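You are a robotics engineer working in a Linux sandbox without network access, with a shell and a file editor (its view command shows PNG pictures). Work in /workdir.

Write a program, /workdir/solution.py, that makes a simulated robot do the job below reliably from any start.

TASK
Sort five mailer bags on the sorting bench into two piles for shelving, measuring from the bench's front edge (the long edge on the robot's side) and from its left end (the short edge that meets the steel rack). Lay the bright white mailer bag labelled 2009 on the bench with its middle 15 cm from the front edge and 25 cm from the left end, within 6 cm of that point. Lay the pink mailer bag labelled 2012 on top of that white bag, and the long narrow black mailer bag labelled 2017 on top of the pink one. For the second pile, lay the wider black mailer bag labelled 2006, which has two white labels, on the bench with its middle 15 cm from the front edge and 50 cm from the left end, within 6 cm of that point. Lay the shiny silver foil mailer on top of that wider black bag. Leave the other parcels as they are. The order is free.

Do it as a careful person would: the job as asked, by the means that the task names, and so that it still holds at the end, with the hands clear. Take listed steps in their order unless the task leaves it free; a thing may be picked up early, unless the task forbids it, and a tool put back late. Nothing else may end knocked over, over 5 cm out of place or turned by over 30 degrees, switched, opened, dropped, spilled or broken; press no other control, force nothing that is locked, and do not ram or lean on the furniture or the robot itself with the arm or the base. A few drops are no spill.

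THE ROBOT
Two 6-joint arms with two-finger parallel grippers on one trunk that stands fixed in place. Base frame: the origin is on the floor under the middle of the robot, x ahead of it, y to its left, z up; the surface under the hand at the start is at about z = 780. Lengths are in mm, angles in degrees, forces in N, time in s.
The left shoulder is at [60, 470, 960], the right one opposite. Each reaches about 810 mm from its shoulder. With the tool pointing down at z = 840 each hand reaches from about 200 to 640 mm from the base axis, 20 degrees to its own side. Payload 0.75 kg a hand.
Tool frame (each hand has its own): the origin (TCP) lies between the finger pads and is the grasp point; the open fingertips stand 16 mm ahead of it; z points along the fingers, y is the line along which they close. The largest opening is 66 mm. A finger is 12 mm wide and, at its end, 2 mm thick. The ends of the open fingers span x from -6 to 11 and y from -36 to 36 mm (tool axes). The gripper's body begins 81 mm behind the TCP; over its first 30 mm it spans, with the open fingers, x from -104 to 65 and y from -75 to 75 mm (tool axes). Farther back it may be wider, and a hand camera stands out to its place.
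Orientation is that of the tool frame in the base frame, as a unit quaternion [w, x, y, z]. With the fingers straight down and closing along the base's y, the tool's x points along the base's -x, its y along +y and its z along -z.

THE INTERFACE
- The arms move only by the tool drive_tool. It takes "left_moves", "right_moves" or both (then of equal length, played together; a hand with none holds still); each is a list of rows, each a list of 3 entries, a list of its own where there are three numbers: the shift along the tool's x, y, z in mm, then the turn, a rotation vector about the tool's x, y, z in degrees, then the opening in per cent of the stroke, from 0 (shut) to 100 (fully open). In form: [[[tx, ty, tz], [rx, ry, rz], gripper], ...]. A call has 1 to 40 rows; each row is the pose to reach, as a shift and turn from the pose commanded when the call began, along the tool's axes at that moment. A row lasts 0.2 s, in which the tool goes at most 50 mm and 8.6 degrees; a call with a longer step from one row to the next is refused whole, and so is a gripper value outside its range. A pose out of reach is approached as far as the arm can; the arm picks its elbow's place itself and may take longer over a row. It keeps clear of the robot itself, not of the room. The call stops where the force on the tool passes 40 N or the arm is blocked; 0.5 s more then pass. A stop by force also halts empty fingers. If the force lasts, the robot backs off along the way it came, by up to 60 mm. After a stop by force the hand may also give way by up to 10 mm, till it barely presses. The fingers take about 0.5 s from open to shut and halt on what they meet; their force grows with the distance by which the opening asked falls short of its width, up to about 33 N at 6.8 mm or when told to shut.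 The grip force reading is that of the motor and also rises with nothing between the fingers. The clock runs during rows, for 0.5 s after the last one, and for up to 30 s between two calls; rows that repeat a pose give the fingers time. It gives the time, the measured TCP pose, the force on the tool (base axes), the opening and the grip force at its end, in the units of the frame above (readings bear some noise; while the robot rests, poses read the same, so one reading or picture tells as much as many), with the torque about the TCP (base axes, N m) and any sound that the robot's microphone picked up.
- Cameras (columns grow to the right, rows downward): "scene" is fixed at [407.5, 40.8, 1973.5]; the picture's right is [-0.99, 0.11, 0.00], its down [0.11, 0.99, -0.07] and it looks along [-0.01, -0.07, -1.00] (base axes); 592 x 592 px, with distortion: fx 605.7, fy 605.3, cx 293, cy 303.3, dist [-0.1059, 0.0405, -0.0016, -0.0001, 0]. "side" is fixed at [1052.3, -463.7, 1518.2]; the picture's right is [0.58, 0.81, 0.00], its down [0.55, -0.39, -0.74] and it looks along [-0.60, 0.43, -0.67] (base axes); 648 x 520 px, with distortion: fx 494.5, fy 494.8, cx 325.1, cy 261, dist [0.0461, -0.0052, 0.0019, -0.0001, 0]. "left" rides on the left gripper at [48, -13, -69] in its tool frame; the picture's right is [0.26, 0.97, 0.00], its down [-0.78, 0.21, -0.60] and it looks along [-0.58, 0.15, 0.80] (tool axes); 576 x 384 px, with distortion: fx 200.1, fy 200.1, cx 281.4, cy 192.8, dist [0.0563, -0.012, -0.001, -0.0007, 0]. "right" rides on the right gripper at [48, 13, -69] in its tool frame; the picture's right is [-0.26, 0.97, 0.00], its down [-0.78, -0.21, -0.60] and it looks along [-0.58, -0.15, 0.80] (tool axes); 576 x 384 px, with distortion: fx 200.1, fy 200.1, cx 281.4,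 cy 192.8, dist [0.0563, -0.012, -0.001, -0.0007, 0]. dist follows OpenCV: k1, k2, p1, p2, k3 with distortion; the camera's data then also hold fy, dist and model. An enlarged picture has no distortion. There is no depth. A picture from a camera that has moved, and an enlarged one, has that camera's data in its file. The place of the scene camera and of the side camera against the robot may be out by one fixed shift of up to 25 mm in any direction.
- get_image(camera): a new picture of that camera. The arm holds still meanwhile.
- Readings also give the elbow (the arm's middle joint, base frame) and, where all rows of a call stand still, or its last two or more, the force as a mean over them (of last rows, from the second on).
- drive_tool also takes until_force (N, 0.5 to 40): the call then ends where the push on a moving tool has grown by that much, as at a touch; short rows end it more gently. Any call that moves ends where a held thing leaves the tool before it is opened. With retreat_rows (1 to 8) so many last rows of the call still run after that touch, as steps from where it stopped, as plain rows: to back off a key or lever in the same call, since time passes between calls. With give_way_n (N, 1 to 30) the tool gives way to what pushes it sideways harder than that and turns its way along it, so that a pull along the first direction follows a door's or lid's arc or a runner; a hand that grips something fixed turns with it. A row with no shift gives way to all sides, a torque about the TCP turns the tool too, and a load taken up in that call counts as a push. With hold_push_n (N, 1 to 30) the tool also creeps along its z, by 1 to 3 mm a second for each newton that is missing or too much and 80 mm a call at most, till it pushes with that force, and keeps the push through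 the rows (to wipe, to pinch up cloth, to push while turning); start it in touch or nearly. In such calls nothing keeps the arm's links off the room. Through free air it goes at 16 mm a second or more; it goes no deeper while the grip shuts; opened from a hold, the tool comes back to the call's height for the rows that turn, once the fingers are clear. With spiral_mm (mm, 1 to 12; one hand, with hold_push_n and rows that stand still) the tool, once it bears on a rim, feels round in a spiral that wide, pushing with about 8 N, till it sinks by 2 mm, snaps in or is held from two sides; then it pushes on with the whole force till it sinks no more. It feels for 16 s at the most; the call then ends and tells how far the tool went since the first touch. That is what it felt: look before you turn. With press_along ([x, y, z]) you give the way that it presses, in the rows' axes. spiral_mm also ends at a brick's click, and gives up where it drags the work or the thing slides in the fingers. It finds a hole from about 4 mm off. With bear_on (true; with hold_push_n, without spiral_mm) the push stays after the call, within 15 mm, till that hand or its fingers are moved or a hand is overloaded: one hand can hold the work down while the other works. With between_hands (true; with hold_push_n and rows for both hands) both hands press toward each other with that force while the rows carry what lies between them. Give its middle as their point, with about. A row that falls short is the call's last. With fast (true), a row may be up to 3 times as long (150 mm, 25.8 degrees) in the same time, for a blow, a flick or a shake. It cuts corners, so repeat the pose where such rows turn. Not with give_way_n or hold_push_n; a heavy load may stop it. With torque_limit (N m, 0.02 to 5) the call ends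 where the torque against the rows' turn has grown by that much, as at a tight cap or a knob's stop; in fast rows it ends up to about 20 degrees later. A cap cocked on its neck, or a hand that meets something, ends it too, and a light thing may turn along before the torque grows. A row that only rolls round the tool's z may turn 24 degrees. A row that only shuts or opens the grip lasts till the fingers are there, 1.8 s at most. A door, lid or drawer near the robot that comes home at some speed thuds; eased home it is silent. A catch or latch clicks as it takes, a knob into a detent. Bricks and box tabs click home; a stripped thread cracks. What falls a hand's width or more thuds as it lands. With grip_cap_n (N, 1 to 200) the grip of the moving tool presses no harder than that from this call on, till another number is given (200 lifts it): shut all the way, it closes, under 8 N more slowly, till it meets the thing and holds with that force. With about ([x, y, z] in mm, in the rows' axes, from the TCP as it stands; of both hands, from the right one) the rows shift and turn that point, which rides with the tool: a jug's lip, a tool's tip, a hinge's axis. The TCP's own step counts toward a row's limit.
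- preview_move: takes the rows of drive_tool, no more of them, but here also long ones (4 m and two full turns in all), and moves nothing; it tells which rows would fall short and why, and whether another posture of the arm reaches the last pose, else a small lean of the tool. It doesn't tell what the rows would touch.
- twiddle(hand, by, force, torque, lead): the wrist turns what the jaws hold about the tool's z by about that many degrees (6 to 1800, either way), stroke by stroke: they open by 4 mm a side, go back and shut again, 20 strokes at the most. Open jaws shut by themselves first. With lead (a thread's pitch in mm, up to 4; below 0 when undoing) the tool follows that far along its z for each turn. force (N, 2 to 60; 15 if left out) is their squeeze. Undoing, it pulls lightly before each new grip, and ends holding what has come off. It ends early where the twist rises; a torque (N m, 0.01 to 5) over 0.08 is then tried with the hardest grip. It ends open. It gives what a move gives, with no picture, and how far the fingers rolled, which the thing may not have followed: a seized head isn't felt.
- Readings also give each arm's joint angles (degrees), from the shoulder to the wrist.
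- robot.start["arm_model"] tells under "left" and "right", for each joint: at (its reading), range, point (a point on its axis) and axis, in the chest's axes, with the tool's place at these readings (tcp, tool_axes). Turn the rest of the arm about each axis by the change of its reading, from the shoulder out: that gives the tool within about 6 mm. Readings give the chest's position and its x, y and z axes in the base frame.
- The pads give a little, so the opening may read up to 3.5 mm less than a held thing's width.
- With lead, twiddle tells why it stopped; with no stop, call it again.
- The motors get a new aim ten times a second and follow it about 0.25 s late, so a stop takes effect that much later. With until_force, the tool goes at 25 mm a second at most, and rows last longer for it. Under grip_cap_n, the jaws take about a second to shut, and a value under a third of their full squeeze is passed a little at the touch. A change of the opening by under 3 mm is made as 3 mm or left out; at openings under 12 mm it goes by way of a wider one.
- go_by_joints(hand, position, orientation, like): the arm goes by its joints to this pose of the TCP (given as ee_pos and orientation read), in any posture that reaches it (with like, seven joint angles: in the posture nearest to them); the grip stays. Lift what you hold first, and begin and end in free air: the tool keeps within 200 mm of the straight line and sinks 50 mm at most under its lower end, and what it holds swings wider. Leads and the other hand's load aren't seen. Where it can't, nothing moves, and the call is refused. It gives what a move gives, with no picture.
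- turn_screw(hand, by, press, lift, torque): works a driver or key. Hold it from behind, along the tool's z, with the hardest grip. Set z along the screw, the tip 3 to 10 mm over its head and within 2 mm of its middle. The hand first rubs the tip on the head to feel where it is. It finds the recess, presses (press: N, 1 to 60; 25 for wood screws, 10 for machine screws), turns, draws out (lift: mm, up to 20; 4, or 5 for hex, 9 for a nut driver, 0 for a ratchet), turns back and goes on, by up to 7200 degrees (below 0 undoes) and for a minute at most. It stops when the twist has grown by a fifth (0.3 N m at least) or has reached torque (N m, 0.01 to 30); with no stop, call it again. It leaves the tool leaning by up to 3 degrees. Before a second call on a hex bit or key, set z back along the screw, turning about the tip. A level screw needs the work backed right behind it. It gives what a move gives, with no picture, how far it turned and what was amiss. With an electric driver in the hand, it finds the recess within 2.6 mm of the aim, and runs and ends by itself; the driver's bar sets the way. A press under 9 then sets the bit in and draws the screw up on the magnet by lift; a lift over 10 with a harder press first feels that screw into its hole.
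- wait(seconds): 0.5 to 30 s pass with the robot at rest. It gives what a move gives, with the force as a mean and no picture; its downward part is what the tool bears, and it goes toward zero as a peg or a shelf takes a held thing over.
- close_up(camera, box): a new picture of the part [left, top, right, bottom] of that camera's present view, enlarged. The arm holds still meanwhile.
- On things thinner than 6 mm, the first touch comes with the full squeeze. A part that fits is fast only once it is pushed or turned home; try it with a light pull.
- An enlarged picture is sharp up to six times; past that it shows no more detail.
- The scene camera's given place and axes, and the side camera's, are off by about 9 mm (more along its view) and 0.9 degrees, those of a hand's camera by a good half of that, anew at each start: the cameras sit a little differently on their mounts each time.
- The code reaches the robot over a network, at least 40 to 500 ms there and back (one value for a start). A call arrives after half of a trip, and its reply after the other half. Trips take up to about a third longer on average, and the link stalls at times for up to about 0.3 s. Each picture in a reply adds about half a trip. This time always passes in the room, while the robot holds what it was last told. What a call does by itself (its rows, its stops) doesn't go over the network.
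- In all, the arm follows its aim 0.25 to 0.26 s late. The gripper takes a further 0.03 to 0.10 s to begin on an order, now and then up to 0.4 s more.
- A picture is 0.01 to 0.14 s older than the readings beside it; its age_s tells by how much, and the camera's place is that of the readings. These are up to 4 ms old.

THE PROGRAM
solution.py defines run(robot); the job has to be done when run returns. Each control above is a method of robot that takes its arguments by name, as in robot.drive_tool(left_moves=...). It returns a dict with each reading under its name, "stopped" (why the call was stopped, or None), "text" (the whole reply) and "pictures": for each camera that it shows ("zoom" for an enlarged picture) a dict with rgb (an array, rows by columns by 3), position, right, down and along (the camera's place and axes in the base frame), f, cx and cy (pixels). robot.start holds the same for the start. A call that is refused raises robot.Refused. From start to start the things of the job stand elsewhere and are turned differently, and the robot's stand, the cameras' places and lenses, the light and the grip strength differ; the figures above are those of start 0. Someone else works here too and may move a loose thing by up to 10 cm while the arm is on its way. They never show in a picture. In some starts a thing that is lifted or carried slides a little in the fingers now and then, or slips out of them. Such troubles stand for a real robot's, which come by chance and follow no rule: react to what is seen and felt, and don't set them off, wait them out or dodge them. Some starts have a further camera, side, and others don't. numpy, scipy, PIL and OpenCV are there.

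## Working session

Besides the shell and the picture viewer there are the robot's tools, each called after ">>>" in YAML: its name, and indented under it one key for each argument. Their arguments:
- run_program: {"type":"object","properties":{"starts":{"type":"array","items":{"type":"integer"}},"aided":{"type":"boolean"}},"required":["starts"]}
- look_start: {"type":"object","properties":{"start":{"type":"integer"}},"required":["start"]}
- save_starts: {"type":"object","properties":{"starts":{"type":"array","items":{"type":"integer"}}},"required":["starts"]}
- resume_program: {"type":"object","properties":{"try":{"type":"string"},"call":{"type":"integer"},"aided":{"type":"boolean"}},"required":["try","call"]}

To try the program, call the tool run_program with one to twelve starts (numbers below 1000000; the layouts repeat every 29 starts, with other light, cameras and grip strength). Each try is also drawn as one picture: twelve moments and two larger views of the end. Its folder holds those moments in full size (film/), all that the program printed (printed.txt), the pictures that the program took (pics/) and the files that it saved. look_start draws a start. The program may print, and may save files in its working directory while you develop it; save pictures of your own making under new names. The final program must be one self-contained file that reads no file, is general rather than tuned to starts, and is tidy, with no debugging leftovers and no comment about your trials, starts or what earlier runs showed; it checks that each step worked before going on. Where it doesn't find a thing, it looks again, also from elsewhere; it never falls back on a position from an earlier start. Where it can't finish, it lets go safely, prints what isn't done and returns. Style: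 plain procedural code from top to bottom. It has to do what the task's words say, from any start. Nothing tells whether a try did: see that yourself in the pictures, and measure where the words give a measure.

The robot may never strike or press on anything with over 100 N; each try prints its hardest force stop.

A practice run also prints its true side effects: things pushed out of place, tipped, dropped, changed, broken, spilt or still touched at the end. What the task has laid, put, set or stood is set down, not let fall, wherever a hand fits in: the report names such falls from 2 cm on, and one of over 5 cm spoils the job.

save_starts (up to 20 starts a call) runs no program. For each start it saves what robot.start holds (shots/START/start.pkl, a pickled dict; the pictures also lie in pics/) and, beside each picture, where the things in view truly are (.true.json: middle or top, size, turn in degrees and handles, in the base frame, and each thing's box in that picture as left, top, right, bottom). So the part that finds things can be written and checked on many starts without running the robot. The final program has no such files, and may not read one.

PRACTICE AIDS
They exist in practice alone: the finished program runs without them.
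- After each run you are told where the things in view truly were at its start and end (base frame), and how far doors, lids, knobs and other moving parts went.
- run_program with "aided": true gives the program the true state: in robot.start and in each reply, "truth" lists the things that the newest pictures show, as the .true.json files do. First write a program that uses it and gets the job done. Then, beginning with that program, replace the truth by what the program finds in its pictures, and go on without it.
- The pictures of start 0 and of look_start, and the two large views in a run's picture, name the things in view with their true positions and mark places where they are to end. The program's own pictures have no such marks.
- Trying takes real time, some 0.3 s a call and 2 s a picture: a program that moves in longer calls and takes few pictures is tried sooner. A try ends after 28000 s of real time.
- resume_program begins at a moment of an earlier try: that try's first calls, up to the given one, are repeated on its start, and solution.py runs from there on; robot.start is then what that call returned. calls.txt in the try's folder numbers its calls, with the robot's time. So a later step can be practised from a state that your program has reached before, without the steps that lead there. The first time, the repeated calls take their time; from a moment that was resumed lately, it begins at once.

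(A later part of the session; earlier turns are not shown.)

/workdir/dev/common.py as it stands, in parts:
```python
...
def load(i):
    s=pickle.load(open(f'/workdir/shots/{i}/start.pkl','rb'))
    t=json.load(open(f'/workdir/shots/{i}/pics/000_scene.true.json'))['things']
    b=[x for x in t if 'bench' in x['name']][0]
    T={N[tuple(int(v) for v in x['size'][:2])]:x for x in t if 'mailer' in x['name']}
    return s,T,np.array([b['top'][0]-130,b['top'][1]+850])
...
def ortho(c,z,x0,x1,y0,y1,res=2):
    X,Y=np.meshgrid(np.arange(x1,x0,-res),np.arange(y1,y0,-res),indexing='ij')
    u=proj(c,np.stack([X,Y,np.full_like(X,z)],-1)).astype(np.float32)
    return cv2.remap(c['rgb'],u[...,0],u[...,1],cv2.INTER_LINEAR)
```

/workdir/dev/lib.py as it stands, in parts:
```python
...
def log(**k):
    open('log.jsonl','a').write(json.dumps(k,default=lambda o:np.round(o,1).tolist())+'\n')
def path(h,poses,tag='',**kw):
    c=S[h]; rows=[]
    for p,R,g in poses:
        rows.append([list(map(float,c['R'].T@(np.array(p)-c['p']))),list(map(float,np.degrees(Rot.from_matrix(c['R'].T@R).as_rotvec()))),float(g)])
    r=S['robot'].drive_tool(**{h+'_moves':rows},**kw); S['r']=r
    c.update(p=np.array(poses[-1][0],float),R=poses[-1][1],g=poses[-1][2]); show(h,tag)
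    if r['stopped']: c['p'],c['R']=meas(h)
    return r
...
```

View /workdir/dev/m.png

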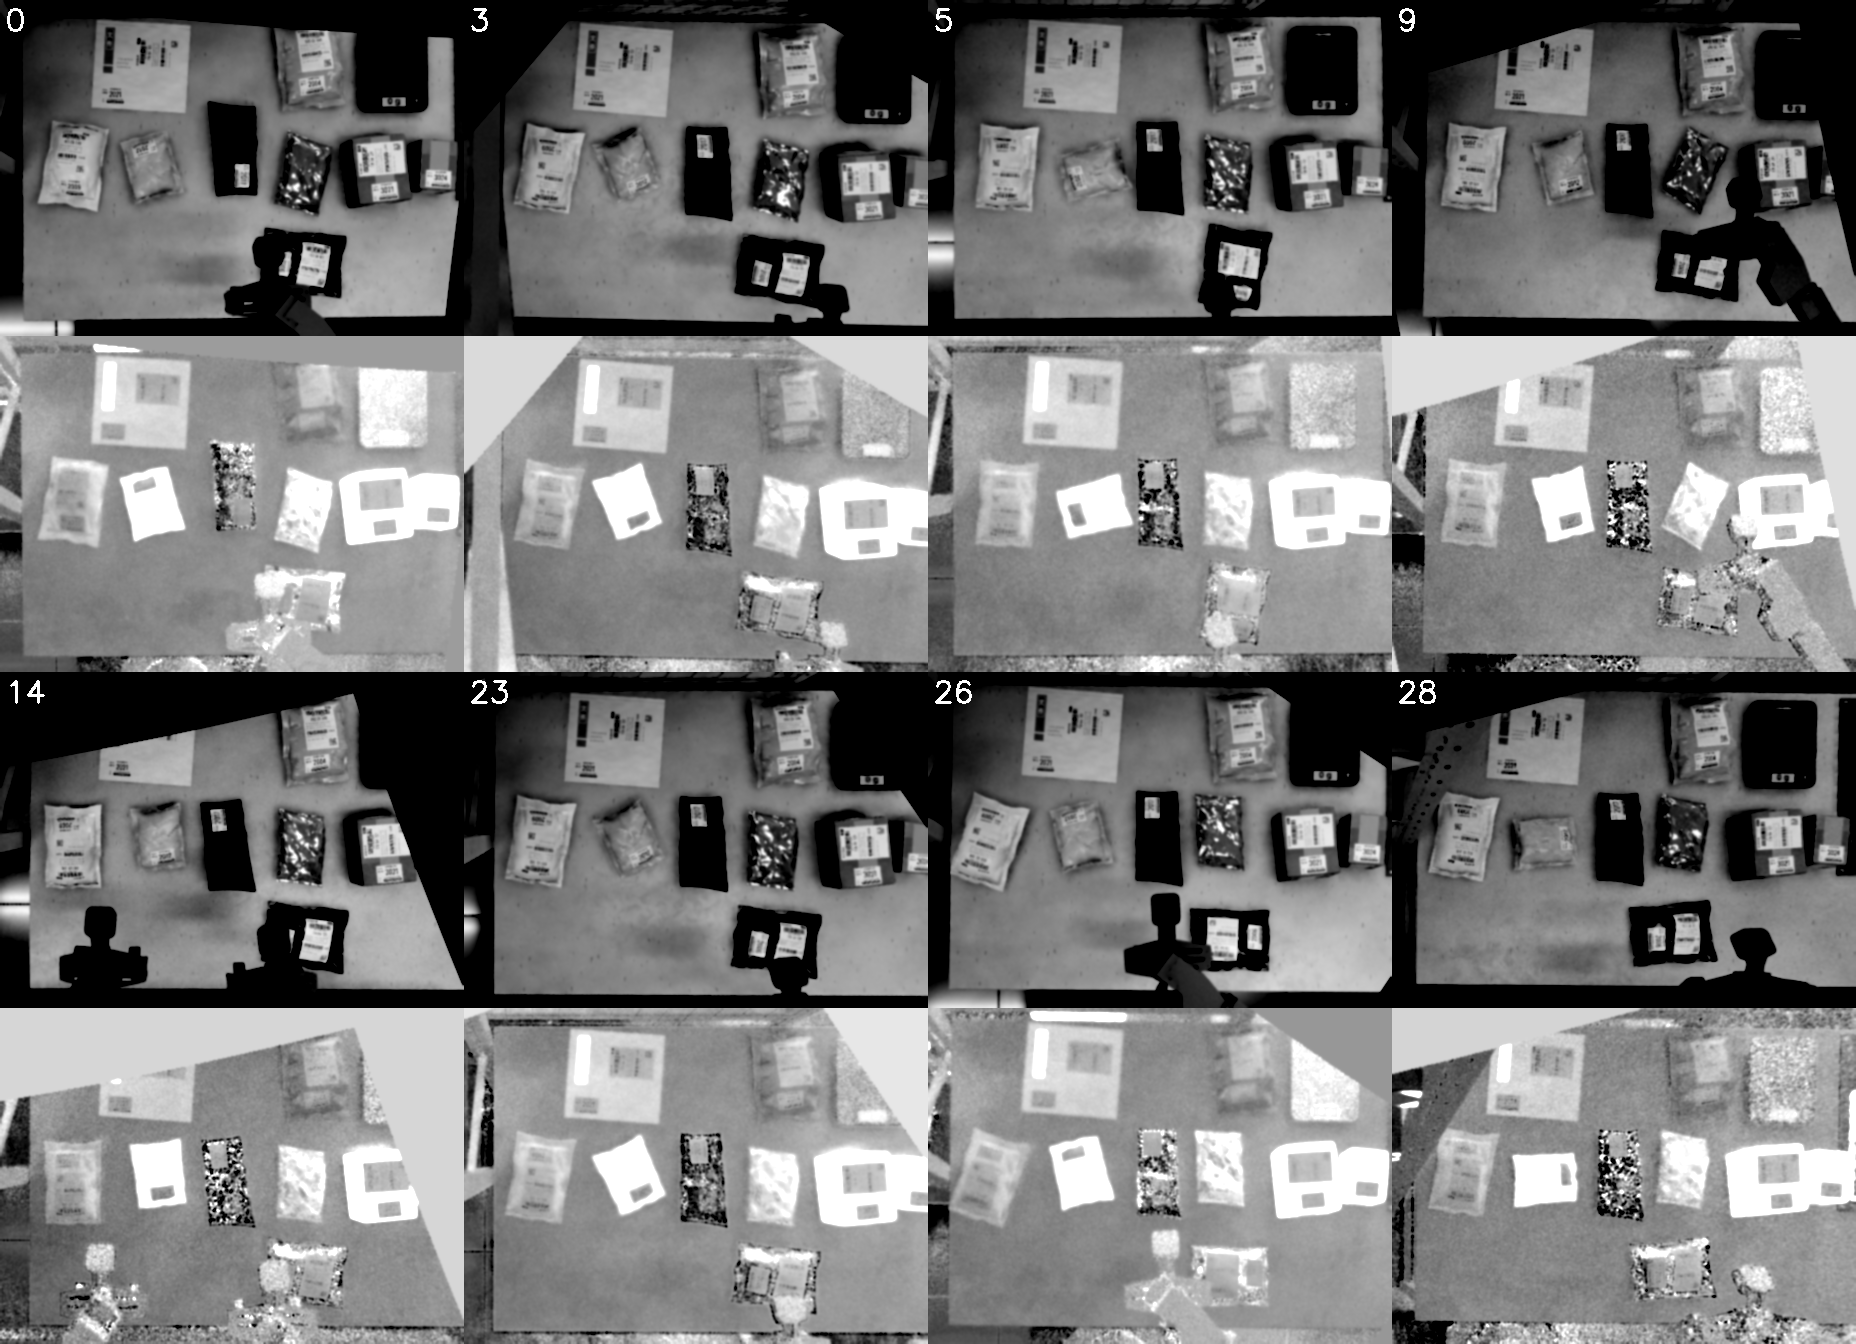

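```bash
cd /workdir; ls; ls dev runs; cat dev/lib.py; cat dev/common.py
```

```text
dev
pics
runs
shots
solution.py
start0
dev:
common.py
e1.py
e2.py
e3.py
e4.py
e5.py
lib.py
m.png
m0.png
m1.png
m2.png
m3.png
mk.sh
rep5.py
sheet.png
sheet.py
z.png

runs:
003_start0
004_start0
005_start0
006_start0
007_start0
008_start10
008_start13
008_start3
008_start4
009_start10
009_start12
009_start13
009_start15
009_start16
009_start23
009_start25
009_start27
009_start3
009_start4
009_start5
009_start9
import numpy as np, cv2
from scipy.spatial.transform import Rotation as Rot
np.set_printoptions(precision=1, suppress=True, linewidth=200)
S={}
def q2R(q): return Rot.from_quat([q[1],q[2],q[3],q[0]]).as_matrix()
def R2q(R):
    q=Rot.from_matrix(R).as_quat(); return [float(q[3]),float(q[0]),float(q[1]),float(q[2])]
def rot(axis,deg):
    a=np.array(axis,float); return Rot.from_rotvec(a/np.linalg.norm(a)*np.radians(deg)).as_matrix()
DOWN=np.array([[-1.,0,0],[0,1,0],[0,0,-1]])
def orient(yaw,lean=0,roll=0):
    # fingers lean forward along heading yaw; roll about tool z
    return rot([0,0,1],yaw)@rot([0,1,0],-lean)@DOWN@rot([0,0,1],roll)
def init(robot):
    S['robot']=robot; S['r']=robot.start
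    for h in('left','right'):
        S[h]=dict(p=np.array(robot.start[h+'_ee_pos'],float),R=q2R(robot.start[h+'_orientation']),g=100)
def meas(h): return np.array(S['r'][h+'_ee_pos'],float),q2R(S['r'][h+'_orientation'])
def show(h,tag=''):
    r=S['r'];p,R=meas(h)
    e=np.degrees(Rot.from_matrix(R@S[h]['R'].T).as_rotvec())
    print(f"{tag:10s} t={r['time']} {h} cmd{S[h]['p']} p{p} d{p-S[h]['p']} dR{e} F{np.array(r[h+'_contact_force'])} op {r[h+'_opening']} gf {r[h+'_grip_force']} j{np.array(r[h+'_joint angles'])} stop={r['stopped']}")
    extra=[l for l in r['text'].split('\n') if not any(l.startswith(k) for k in('time','left_','right_','chest','right joints','left joints'))]
    if extra: print('     ',extra)
def rows_to(h,p,R,g,n):
    c=S[h]; d=c['R'].T@(p-c['p']); w=np.degrees(Rot.from_matrix(c['R'].T@R).as_rotvec())
    return [[list(map(float,d*(i+1)/n)),list(map(float,w*(i+1)/n)),float(g)] for i in range(n)]
def nrows(h,p,R,step,astep):
    c=S[h]; return int(max(1,np.ceil(np.linalg.norm(p-c['p'])/step),np.ceil(np.degrees(Rot.from_matrix(c['R'].T@R).magnitude())/astep)))
def move(h,p=None,R=None,g=None,step=35,astep=7,hold=0,tag='',**kw):
    c=S[h]; p=c['p'] if p is None else np.array(p,float); R=c['R'] if R is None else R; g=c['g'] if g is None else g
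    n=min(40-hold,nrows(h,p,R,step,astep))
    rows=rows_to(h,p,R,g,n); rows+=[rows[-1]]*hold
    r=S['robot'].drive_tool(**{h+'_moves':rows},**kw); S['r']=r
    c.update(p=p,R=R,g=g)
    show(h,tag)
    if r['stopped'] or kw.get('hold_push_n'):
        c['p'],c['R']=meas(h)
    return r
def move2(pl,Rl,gl,pr,Rr,gr,step=35,astep=7,hold=0,tag='',**kw):
    pl=np.array(pl,float);pr=np.array(pr,float)
    n=min(40-hold,max(nrows('left',pl,Rl,step,astep),nrows('right',pr,Rr,step,astep)))
    a=rows_to('left',pl,Rl,gl,n);b=rows_to('right',pr,Rr,gr,n);a+=[a[-1]]*hold;b+=[b[-1]]*hold
    r=S['robot'].drive_tool(left_moves=a,right_moves=b,**kw);S['r']=r
    S['left'].update(p=pl,R=Rl,g=gl);S['right'].update(p=pr,R=Rr,g=gr)
    show('left',tag);show('right',tag)
    if r['stopped']:
        for h in('left','right'): S[h]['p'],S[h]['R']=meas(h)
    return r
def goj(h,p,R,tag='',**kw):
    r=S['robot'].go_by_joints(hand=h,position=list(map(float,p)),orientation=R2q(R),**kw);S['r']=r
    S[h].update(p=np.array(p,float),R=R); show(h,tag); return r
def proj(c,P):
    d=np.array(P,float)-c['position']; x=d@c['right']/(d@c['along']); y=d@c['down']/(d@c['along'])
    if 'dist' in c:
        k1,k2,p1,p2,k3=c['dist'];r2=x*x+y*y;k=1+k1*r2+k2*r2*r2+k3*r2**3
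        x,y=x*k+2*p1*x*y+p2*(r2+2*x*x),y*k+p1*(r2+2*y*y)+2*p2*x*y
    return np.stack([c['f']*x+c['cx'],c.get('fy',c['f'])*y+c['cy']],-1)
def zoom(cam,P,half=170):
    c=S['robot'].start['pictures'][cam]; u=proj(c,P); s=half*c['f']/np.linalg.norm(np.array(P)-c['position'])
    H,W=c['rgb'].shape[:2]
    b=[int(max(0,u[0]-s)),int(max(0,u[1]-s*H/W)),int(min(W,u[0]+s)),int(min(H,u[1]+s*H/W))]
    r=S['robot'].close_up(camera=cam,box=b); S['z']=r; return r
def pic(cam):
    r=S['robot'].get_image(camera=cam); S['z']=r; return r
NAMES={(174,230):'white',(160,187):'pink',(235,117):'long',(176,217):'wide',(200,120):'foil'}
def truth(r=None):
    r=r or S['robot'].get_image(camera='scene'); o={}
    for t in r['truth']:
        if 'mailer' in t['name']:
            o[NAMES.get(tuple(int(v) for v in t.get('size',[0,0])[:2]),'soft%d'%len(o))]=t
    return o
def tshow(name,r=None):
    T=truth(r)
    if name in T: t=T[name]; print('   TRUE',name,t['centre'],'yaw',t['yaw'],'tilt',t['tilt'],t['foot_top_z']); return t
    print('   TRUE ?',T)
SH={'left':np.array([60,470,960.]),'right':np.array([60,-470,960.])}
def heading(h,p): return np.degrees(np.arctan2(p[1]-SH[h][1],p[0]-SH[h][0]))
def need_lean(h,p,lim=592):
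    d=np.hypot(*(np.array(p[:2])-SH[h][:2]))
    for a in range(0,70):
        t=np.radians(a)
        if np.hypot(d-200*np.sin(t),p[2]+200*np.cos(t)-960)<=lim: return a
    return 70
def near(r,xy):
    c=[t for t in r['truth'] if 'mailer' in t['name']]
    t=min(c,key=lambda t:np.hypot(t['centre'][0]-xy[0],t['centre'][1]-xy[1])); return t
def allshow(r):
    for t in r['truth']:
        if 'mailer' in t['name'] and 'corners' in t: print('      TRUE',t['name'],t['centre'],'top',t['top_z'],'corners',t['corners'])
def sync(h):
    goj(h,S[h]['p'],S[h]['R'],'sync')
IDS={0: [408, 41, 1974], 1: [384, 44, 1963], 2: [529, 83, 1959], 3: [874, 423, 2227], 4: [632, -219, 2250], 5: [659, 157, 1938], 6: [389, -16, 1957], 7: [519, 89, 1947], 8: [580, -118, 1913], 9: [359, 161, 1997], 10: [631, 370, 2293], 11: [578, 240, 1952], 12: [676, 386, 1938], 13: [694, 232, 1953], 14: [632, 84, 1794], 15: [531, 163, 1948], 16: [688, 289, 1899], 17: [759, 16, 1896], 18: [568, -91, 1800], 19: [748, 64, 1908], 20: [519, -143, 1924], 21: [713, -236, 1811], 22: [542, 96, 1986], 23: [658, 298, 1921], 24: [625, -105, 1819], 25: [786, 168, 1894], 26: [362, -66, 1944], 27: [802, 86, 1909], 28: [392, 571, 1900], 29: [855, 44, 2293], 30: [399, -67, 1956], 31: [648, 138, 1938], 32: [458, 464, 1929], 33: [752, 88, 1913], 34: [778, 173, 1902], 35: [418, 312, 1959], 36: [514, -124, 1815], 37: [579, -279, 1773], 38: [809, 292, 1952], 39: [701, 233, 1934]}
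def start_id(robot):
    p=robot.start['pictures']['scene']['position']; return min(IDS,key=lambda i:np.linalg.norm(p-IDS[i]))
DIM={'white':(212,152,90-7),'pink':(165,132,90+13),'long':(230,108,0),'wide':(202,162,87),'foil':(190,118,0)}
ORDER=['white','pink','long','wide','foil']
def bag(name):
    # centre, long axis heading, length, width
    r=S['robot'].wait(seconds=0.5) if 'last' not in S else S['r']
    ts=[t for t in r['truth'] if 'mailer' in t['name']]
    t=ts[ORDER.index(name)] if len(ts)==5 else None
    if 'corners' in t:
        c=np.array(t['corners'],float); e1=(c[1]-c[0]+c[2]-c[3])/2; e2=(c[2]-c[1]+c[3]-c[0])/2
        if np.linalg.norm(e1)<np.linalg.norm(e2): e1,e2=e2,e1
        yaw=np.degrees(np.arctan2(e1[1],e1[0]))
    else: yaw=t['yaw']+DIM[name][2]
    return np.array(t['centre'],float),yaw,t
def brief(name):
    S['last']=1; c,yaw,t=bag(name); del S['last']
    cz=[int(v[2]-780) for v in t.get('corners',[])]
    return f"[{c[0]:.0f},{c[1]:.0f},{c[2]-780:.0f}|{min(cz) if cz else ''}..{max(cz) if cz else ''}]"
def ik(h,p,R):
    w=np.array(p)-200*R[:,2]-SH[h]; a=np.arctan2(w[1],w[0]); r=np.hypot(w[0],w[1]); d=np.linalg.norm(w)
    dd=min(d,605.9)
    e=np.pi-np.arccos((306**2+300**2-dd*dd)/(2*306*300)); b=np.arccos((306**2+dd*dd-300**2)/(2*306*dd))
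    up=np.arctan2(w[2],r)+b; fo=up-e
    F=rot([0,0,1],np.degrees(a))@rot([0,1,0],-np.degrees(fo))
    M=F.T@R@np.array([[0,0,-1],[0,1,0],[1,0,0.]]).T.T
    z=F.T@R[:,2]; q6=np.degrees(np.arccos(np.clip(z[0],-1,1))); q5=np.degrees(np.arctan2(z[1],-z[2]))
    y=(F@rot([1,0,0],q5)@rot([0,1,0],q6)).T@R[:,1]; q7=np.degrees(np.arctan2(y[2],y[1]))
    return d,np.array([np.degrees(a),78.7-np.degrees(up),np.degrees(e)+11.3,q5,q6,q7])
QUIET=[False]
_show=show
def show(h,tag=''):
    if not QUIET[0] or S['r']['stopped']: 
        r=S['r'];p,R=meas(h)
        if QUIET[0]: print('   STOP',tag,h,r['stopped'][:90],p)
        else: _show(h,tag)
import json,time
K=np.array([0,0,1.])
def track():
    r=S['r']
    if 'pos' not in S: S['pos']={n:np.array(t['centre'],float) for n,t in truth(S['robot'].start).items() if n in ORDER}; S['tt']={}
    ts=[t for t in r['truth'] if 'mailer' in t['name'] and not(t['centre'][0]>780 and 'size' in t and tuple(int(v) for v in t['size'][:2]) not in NAMES)]
    from scipy.optimize import linear_sum_assignment as lsa
    C=np.array([[np.linalg.norm(np.array(t['centre'])-S['pos'][n])+(1000 if ('foil' in t['name'])!=(n=='foil') else 0)+(1000 if 'size' in t and NAMES.get(tuple(int(v) for v in t['size'][:2]))!=n else 0) for t in ts] for n in ORDER])
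    for i,j in zip(*lsa(C)):
        if C[i,j]<900: S['pos'][ORDER[i]]=np.array(ts[j]['centre'],float); S['tt'][ORDER[i]]=ts[j]
def bag(name):
    track(); t=S['tt'][name]
    if 'corners' in t:
        c=np.array(t['corners'],float); e1=(c[1]-c[0]+c[2]-c[3])/2; e2=(c[2]-c[1]+c[3]-c[0])/2
        if np.linalg.norm(e1)<np.linalg.norm(e2): e1,e2=e2,e1
        yaw=np.degrees(np.arctan2(e1[1],e1[0]))
    else: yaw=t['yaw']+DIM[name][2]
    return np.array(t['centre'],float),yaw,t
def log(**k):
    open('log.jsonl','a').write(json.dumps(k,default=lambda o:np.round(o,1).tolist())+'\n')
def path(h,poses,tag='',**kw):
    c=S[h]; rows=[]
    for p,R,g in poses:
        rows.append([list(map(float,c['R'].T@(np.array(p)-c['p']))),list(map(float,np.degrees(Rot.from_matrix(c['R'].T@R).as_rotvec()))),float(g)])
    r=S['robot'].drive_tool(**{h+'_moves':rows},**kw); S['r']=r
    c.update(p=np.array(poses[-1][0],float),R=poses[-1][1],g=poses[-1][2]); show(h,tag)
    if r['stopped']: c['p'],c['R']=meas(h)
    return r
def show(h,tag=''):
    if not QUIET[0]: _show(h,tag)
    elif S['r']['stopped'] and 'held thing' not in S['r']['stopped']: log(stop=S['r']['stopped'][:90],tag=tag)
import pickle, numpy as np, cv2, json, sys
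np.set_printoptions(precision=1,suppress=True,linewidth=200)
N={(174,230):'white',(160,187):'pink',(235,117):'long',(176,217):'wide',(200,120):'foil'}
def load(i):
    s=pickle.load(open(f'/workdir/shots/{i}/start.pkl','rb'))
    t=json.load(open(f'/workdir/shots/{i}/pics/000_scene.true.json'))['things']
    b=[x for x in t if 'bench' in x['name']][0]
    T={N[tuple(int(v) for v in x['size'][:2])]:x for x in t if 'mailer' in x['name']}
    return s,T,np.array([b['top'][0]-130,b['top'][1]+850])
def loadpic(f):
    c=json.load(open(f[:-4]+'.json')); c={k:(np.array(v) if isinstance(v,list) else v) for k,v in c.items()}
    c['rgb']=cv2.imread(f)[:,:,::-1].copy(); return c
def proj(c,P):
    d=np.array(P,float)-c['position']; x=d@c['right']/(d@c['along']); y=d@c['down']/(d@c['along'])
    if 'dist' in c:
        k1,k2,p1,p2,k3=c['dist'];r2=x*x+y*y;k=1+k1*r2+k2*r2*r2+k3*r2**3
        x,y=x*k+2*p1*x*y+p2*(r2+2*x*x),y*k+p1*(r2+2*y*y)+2*p2*x*y
    return np.stack([c['f']*x+c['cx'],c.get('fy',c['f'])*y+c['cy']],-1)
def ortho(c,z,x0,x1,y0,y1,res=2):
    X,Y=np.meshgrid(np.arange(x1,x0,-res),np.arange(y1,y0,-res),indexing='ij')
    u=proj(c,np.stack([X,Y,np.full_like(X,z)],-1)).astype(np.float32)
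    return cv2.remap(c['rgb'],u[...,0],u[...,1],cv2.INTER_LINEAR)
```

```bash
cd /workdir; cat dev/e2.py; cat dev/sheet.py; cat dev/mk.sh; ls shots/0 shots/0/pics; cat shots/0/pics/000_scene.true.json | head -c 3000
```

```text
def run(robot):
    init(robot)
    T=truth(robot.start)
    b=[t for t in robot.start['truth'] if 'bench' in t['name']][0]
    c0=np.array([b['top'][0]-130,b['top'][1]+850]); t1=c0+[150,-250]; t2=c0+[150,-500]
    PARK={'left':[250,640,1020],'right':[250,-640,1020]}
    def park(h):
        p=PARK[h]; move(h,p,orient(heading(h,p)),100,tag='park')
    for h in PARK: park(h)
    for h in PARK: sync(h)
    for name,tgt,base in [('wide',t2,0),('foil',t2,40),('white',t1,0),('pink',t1,45),('long',t1,78)]:
        print('=====',name)
        c=np.array(T[name]['centre'][:2])
        h=min(SH,key=lambda h:max(np.hypot(*(c-SH[h][:2])),np.hypot(*(tgt-SH[h][:2]))))
        lean=max(need_lean(h,[*c,800]),need_lean(h,[*c,890]),need_lean(h,[*tgt,800+base]),need_lean(h,[*tgt,860+base]))
        print(h,'lean',lean)
        R=orient(heading(h,c),lean); tip=R[:,2]*16
        G=np.array([*c,780])-tip
        move(h,[*G[:2],960],orient(heading(h,c),max(lean,need_lean(h,[*c,960]))),100,tag='over')
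        move(h,G+[0,0,80],R,100,tag='hover')
        move(h,G+[0,0,0],R,100,step=8,hold=1,tag='press')
        allshow(zoom('side',[*c,820],200))
        move(h,None,None,0,hold=4,tag='shut')
        move(h,G+[0,0,60+base],R,0,step=12,tag='lift')
        allshow(zoom('side',[*c,860],200)); pic(h)
        R=orient(heading(h,tgt),lean); tip=R[:,2]*16
        G=np.array([*tgt,780+base+12])-tip
        move(h,G+[0,0,50],R,0,step=20,astep=4,tag='carry')
        allshow(zoom('side',[*tgt,860],200))
        move(h,G,R,0,step=8,hold=1,tag='lower')
        allshow(zoom('side',[*tgt,860],200))
        move(h,None,None,100,hold=4,tag='open')
        move(h,G+[0,0,80]-R[:,2]*20,R,100,step=12,tag='up')
        move(h,[*(0.75*G[:2]+0.25*SH[h][:2]),1030],orient(heading(h,tgt),lean/2),100,tag='up2')
        park(h)
        allshow(zoom('side',[*tgt,860],200))
    pic('scene')
import sys,glob,cv2,numpy as np,os
d=sys.argv[1]; cols=int(sys.argv[2]) if len(sys.argv)>2 else 4; w=int(sys.argv[3]) if len(sys.argv)>3 else 440
pat=sys.argv[4] if len(sys.argv)>4 else ''
fs=[f for f in sorted(glob.glob(d+'/pics/*.png')) if not os.path.basename(f).startswith('000') and pat in f]
if len(sys.argv)>5: fs=fs[int(sys.argv[5]):int(sys.argv[6])]
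h=int(w*0.8); ims=[]
for f in fs:
    im=cv2.imread(f); s=min(w/im.shape[1],h/im.shape[0]); im=cv2.resize(im,None,fx=s,fy=s,interpolation=cv2.INTER_AREA)
    im=(255*(im/255.)**0.7).astype(np.uint8)
    o=np.zeros((h,w,3),np.uint8); o[:im.shape[0],:im.shape[1]]=im[:h,:w]; cv2.putText(o,os.path.basename(f)[:-4],(4,16),0,0.55,(0,255,255),1); ims.append(o)
while len(ims)%cols: ims.append(np.zeros((h,w,3),np.uint8))
cv2.imwrite('/workdir/dev/sheet.png',np.vstack([np.hstack(ims[i:i+cols]) for i in range(0,len(ims),cols)]))
#!/bin/bash
cat /workdir/dev/lib.py "$1" > /workdir/solution.py
shots/0:
pics
start.pkl

shots/0/pics:
000_left.json
000_left.png
000_left.true.json
000_right.json
000_right.png
000_right.true.json
000_scene.json
000_scene.png
000_scene.true.json
000_side.json
000_side.png
000_side.true.json
{"time_s": 0.0, "things": [{"name": "mailer bag", "centre": [625.0, 263.0, 807.0], "size": [174.0, 230.0, 53.0], "yaw": 90.0, "tilt": 0, "foot_top_z": [780.0, 834.0], "box": [142, 438, 253, 519]}, {"name": "sorting bench front", "top": [365.0, -450.0, 780.0], "size": [1640.0, 230.0], "yaw": -90.0}, {"name": "mailer bag", "centre": [618.0, 68.0, 800.0], "size": [160.0, 187.0, 40.0], "yaw": -90.0, "tilt": 0, "foot_top_z": [780.0, 820.0], "box": [140, 332, 240, 423]}, {"name": "mailer bag", "centre": [665.0, -131.0, 805.0], "size": [235.0, 117.0, 50.0], "yaw": -179.0, "tilt": 0, "foot_top_z": [780.0, 830.0], "box": [99, 240, 216, 315]}, {"name": "mailer bag", "centre": [379.0, -301.0, 803.0], "size": [176.0, 217.0, 46.0], "yaw": 0.0, "tilt": 0, "foot_top_z": [780.0, 826.0], "box": [249, 124, 327, 226]}, {"name": "foil mailer", "centre": [599.0, -306.0, 799.0], "size": [200.0, 120.0, 37.0], "yaw": -10.0, "tilt": 0, "foot_top_z": [780.0, 817.0], "box": [125, 155, 230, 219]},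 {"name": "parcel box", "centre": [740.0, 680.0, 1179.0], "size": [270.0, 240.0, 200.0], "yaw": -92.0, "tilt": 0, "foot_top_z": [1079.0, 1279.0]}]}
```

View /workdir/start0/pics/000_scene.png

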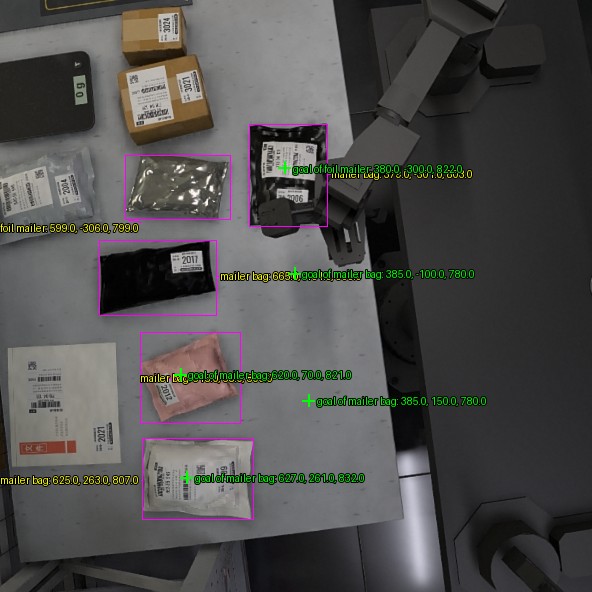

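View /workdir/start0/pics/000_side.png

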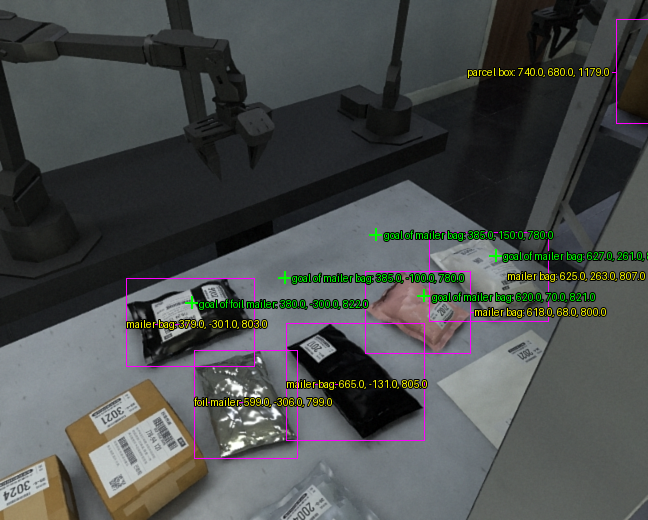

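```bash
cd /workdir; cat dev/e5.py; cat > /tmp/o.py <<'E'
import sys; sys.path.insert(0,'/workdir/dev')
from common import *
ims=[]
for i in range(0,12):
    s,T,c0=load(i); c=s['pictures']['scene']
    im=ortho(c,800,100,1020,-620,620,2.6).copy()
    im=(255*(im/255.)**0.8).astype(np.uint8)
    cv2.putText(im,str(i),(5,20),0,0.7,(255,255,0),2)
    ims.append(im)
cv2.imwrite('/workdir/dev/m.png',np.vstack([np.hstack(ims[i:i+4]) for i in range(0,12,4)])[:,:,::-1])
E
python3 /tmp/o.py
```

```text
def run(robot):
    init(robot); QUIET[0]=True; t0=time.time()
    sid=start_id(robot)
    V={3:dict(),4:dict(ax=90),10:dict(depth=-8),13:dict(ax=90,depth=-8),12:dict(depth=14),16:dict(ax=90,depth=14),
       23:dict(op=65),25:dict(ax=90,op=65),27:dict(ax=45),9:dict(nclose=10),15:dict(ax=90,nclose=10),5:dict(rise=12)}[sid]
    P=dict(ax=0,depth=0,op=100,nclose=3,rise=0); P.update(V)
    for name,h in [('wide','right'),('foil','right'),('long','right'),('pink','left'),('white','left')]:
      if name=='pink':
          move('right',[250,-500,1020],orient(0),100,step=45,astep=8); move('left',[330,300,1000],orient(-30),100,step=45,astep=8)
      for rep in range(2):
        c,yaw,t=bag(name); hd=heading(h,c); lean=need_lean(h,[*c[:2],800],598)
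        if name=='white': hd=heading(h,c)
        if lean>8 or name=='white' : R=orient(hd,lean)
        else:
            ya=(yaw+P['ax']+90-hd+90)%180-90; R=rot(K,hd)@rot([0,1,0],-lean)@rot(K,ya)@DOWN
        rel=(np.degrees(np.arctan2(R[1,1],R[0,1]))-yaw+90)%180-90
        G=np.array([c[0],c[1],780.])-16*R[:,2]
        back=np.array([np.cos(np.radians(hd)),np.sin(np.radians(hd)),0])
        move(h,G+[0,0,120]-back*15,R,P['op'],step=45,astep=8,tag='over')
        goj(h,G+[0,0,85],R)
        c2,_,_=bag(name)
        if np.linalg.norm(c2-c)>15: log(moved=name,by=c2-c); continue
        move(h,G+[0,0,P['depth']],R,P['op'],step=15,hold=1,tag='press')
        z0=meas(h)[0][2]-G[2]; F0=S['r'][h+'_contact_force'][2]; G=S[h]['p']; T0=S['r']['time']
        n=P['nclose']
        poses=[(G+[0,0,0.3*(i%2)+P['rise']*(i+1)/n],R,0 if n==3 else P['op']*(1-(i+1)/n)) for i in range(n)]+[(G+[0,0,P['rise']+0.5],R,0)]
        top=G+[0,0,85-P['depth']]
        poses+=[(G+(top-G)*(i+1)/3,R,0) for i in range(3)]
        r=path(h,poses); ops=[r[h+'_opening']]; ts=[r['time']-T0]
        _,_,t=bag(name); hang=[t['centre'][2]-780,meas(h)[0][2]-796,[v[2]-780 for v in t.get('corners',[])]]
        for k in range(4):
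            if r['stopped'] or ops[-1]==0: break
            r=path(h,[(top+back*4*((i+1)%2),R,0) for i in range(6)]); ops.append(r[h+'_opening']); ts.append(r['time']-T0)
        log(sid=sid,V=V,name=name,rep=rep,lean=lean,rel=rel,z0=z0,F0=F0,ops=ops,ts=np.array(ts),hang=hang,slip=bool(r['stopped']),gf=r[h+'_grip_force'])
        if ops[-1]>0:
            move(h,G+[0,0,22-P['depth']],R,0,step=25); 
            path(h,[(S[h]['p']+[0,0,0.3*i],R,60) for i in range(3)]+[(S[h]['p']+[0,0,25*i],R,60) for i in (1,2,3,4)])
    print('real',time.time()-t0)
```

View /workdir/dev/m.png

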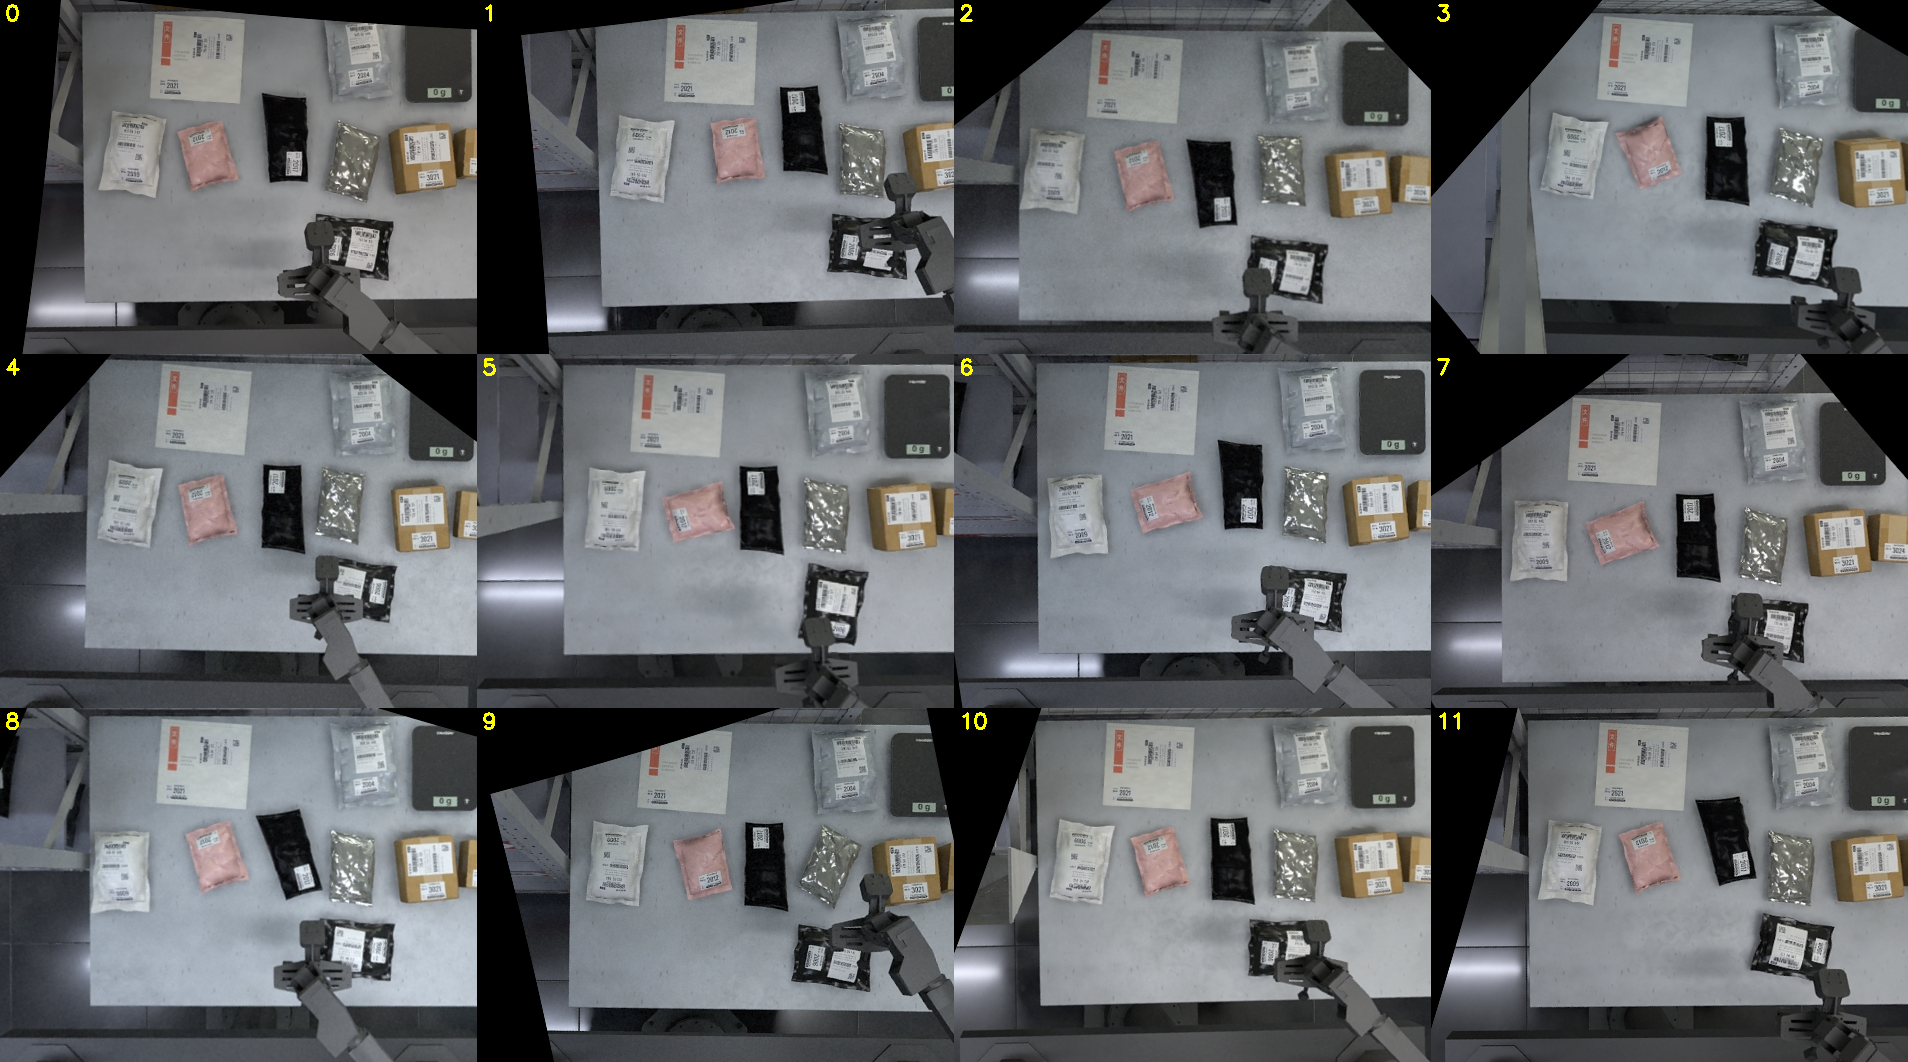

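```bash
cd /workdir; python3 - <<'E'
import sys; sys.path.insert(0,'dev')
from common import *
s,T,c0=load(0)
for j in s['arm_model']['left']['joints'] if 'joints' in s['arm_model']['left'] else s['arm_model']['left']: print(j)
import glob
for f in sorted(glob.glob('runs/009_*/log.jsonl')):
    o=[]
    for l in open(f):
        d=json.loads(l)
        if 'moved' in d: o.append(f"MOVED {d['moved']} {d['by']}")
        elif 'z0' in d and d['rep']==0: o.append(f"{d['name'][:2]} l{d['lean']} z{d['z0']:.0f} F{d['F0']:.0f} op{d['ops'][0]:.1f}>{d['ops'][-1]:.1f}")
        if 'V' in d: V=d['V']
    print(f[9:17],V,' | '.join(o))
E
ls runs/009_start3 runs/007_start0/pics | head -40
```

```text
at
range
point
axis
slides
tcp
tool_axes
start10/ {'depth': -8} wi l0 z4 F25 op6.9>0.0 | fo l0 z4 F15 op2.5>2.1 | lo l17 z8 F16 op2.8>3.2 | pi l27 z9 F15 op6.4>3.4 | wh l0 z5 F20 op7.6>6.7
start12/ {'depth': 14} wi l0 z19 F13 op3.0>3.0 | fo l0 z14 F8 op0.9>0.0 | lo l7 z18 F11 op2.3>1.6 | pi l27 z20 F11 op2.3>1.8 | wh l0 z21 F13 op3.2>0.9
start13/ {'ax': 90, 'depth': -8} wi l0 z4 F26 op8.8>0.0 | fo l0 z4 F16 op7.6>1.8 | lo l14 z7 F17 op7.6>1.6 | pi l23 z7 F15 op3.6>2.4 | wh l0 z7 F19 op7.6>5.6
start15/ {'ax': 90, 'nclose': 10} wi l0 z7 F17 op0.0>0.0 | fo l0 z8 F12 op6.5>6.5 | lo l24 z12 F14 op2.7>0.0 | pi l27 z11 F12 op6.5>6.5 | wh l0 z10 F14 op5.7>1.9
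start16/ {'ax': 90, 'depth': 14} wi l0 z16 F14 op1.2>2.0 | fo l0 z17 F10 op2.0>1.2 | MOVED foil [3.0, -50.0, -61.0] | lo l9 z13 F9 op1.2>1.6 | pi l15 z16 F10 op2.8>0.8 | wh l0 z21 F13 op3.2>1.2
start23/ {'op': 65} wi l0 z6 F16 op0.0>0.0 | fo l0 z8 F12 op0.9>0.9 | lo l17 z13 F14 op0.0>0.0 | pi l31 z11 F12 op0.0>0.0 | MOVED pink [-6.0, 4.0, -18.0] | wh l0 z8 F15 op0.0>0.0
start25/ {'ax': 90, 'op': 65} wi l0 z6 F17 op0.0>0.0 | MOVED wide [6.0, 0.0, -44.0] | fo l0 z7 F12 op0.2>0.2 | lo l14 z10 F13 op1.6>0.0 | MOVED long [-7.0, 0.0, -27.0] | pi l27 z12 F13 op1.8>0.0 | MOVED pink [-2.0, 6.0, -18.0] | wh l0 z12 F16 op0.0>0.0
start27/ {'ax': 45} wi l0 z7 F17 op1.9>0.0 | fo l0 z4 F13 op8.1>7.0 | lo l17 z12 F13 op5.9>1.9 | pi l27 z13 F13 op1.9>2.2 | wh l0 z11 F15 op6.7>3.0
start3/l {} wi l0 z8 F18 op0.3>0.0 | fo l0 z8 F13 op5.6>5.6 | lo l17 z12 F14 op3.5>0.0 | pi l29 z14 F14 op6.6>1.8 | wh l0 z9 F15 op2.8>3.5
start4/l {'ax': 90} wi l0 z6 F14 op6.3>7.0 | fo l2 z3 F13 op2.2>0.7 | lo l17 z10 F13 op5.9>1.5 | pi l24 z11 F11 op5.9>4.1 | wh l0 z12 F16 op2.2>0.7
start5/l {'rise': 12} wi l0 z8 F18 op5.3>0.0 | fo l0 z6 F14 op1.8>0.2 | lo l17 z11 F12 op5.8>1.6 | pi l31 z12 F13 op7.6>7.6 | wh l1 z10 F15 op7.1>3.0
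start9/l {'nclose': 10} wi l0 z8 F19 op1.5>0.0 | MOVED wide [-4.0, 0.0, -52.0] | fo l0 z8 F13 op46.0>46.0 | lo l17 z11 F14 op4.9>4.2 | pi l32 z10 F12 op52.1>52.1 | wh l0 z10 F15 op7.2>2.7
runs/007_start0/pics:
000_left.json
000_left.png
000_right.json
000_right.png
000_scene.json
000_scene.png
000_side.json
000_side.png
005_zoom.json
005_zoom.png
007_zoom.json
007_zoom.png
008_right.json
008_right.png
021_zoom.json
021_zoom.png
027_zoom.json
027_zoom.png
029_zoom.json
029_zoom.png
030_right.json
030_right.png
043_zoom.json
043_zoom.png
049_zoom.json
049_zoom.png
051_zoom.json
051_zoom.png
052_right.json
052_right.png
065_zoom.json
065_zoom.png
071_zoom.json
071_zoom.png
073_zoom.json
073_zoom.png
074_right.json
074_right.png
087_zoom.json
```

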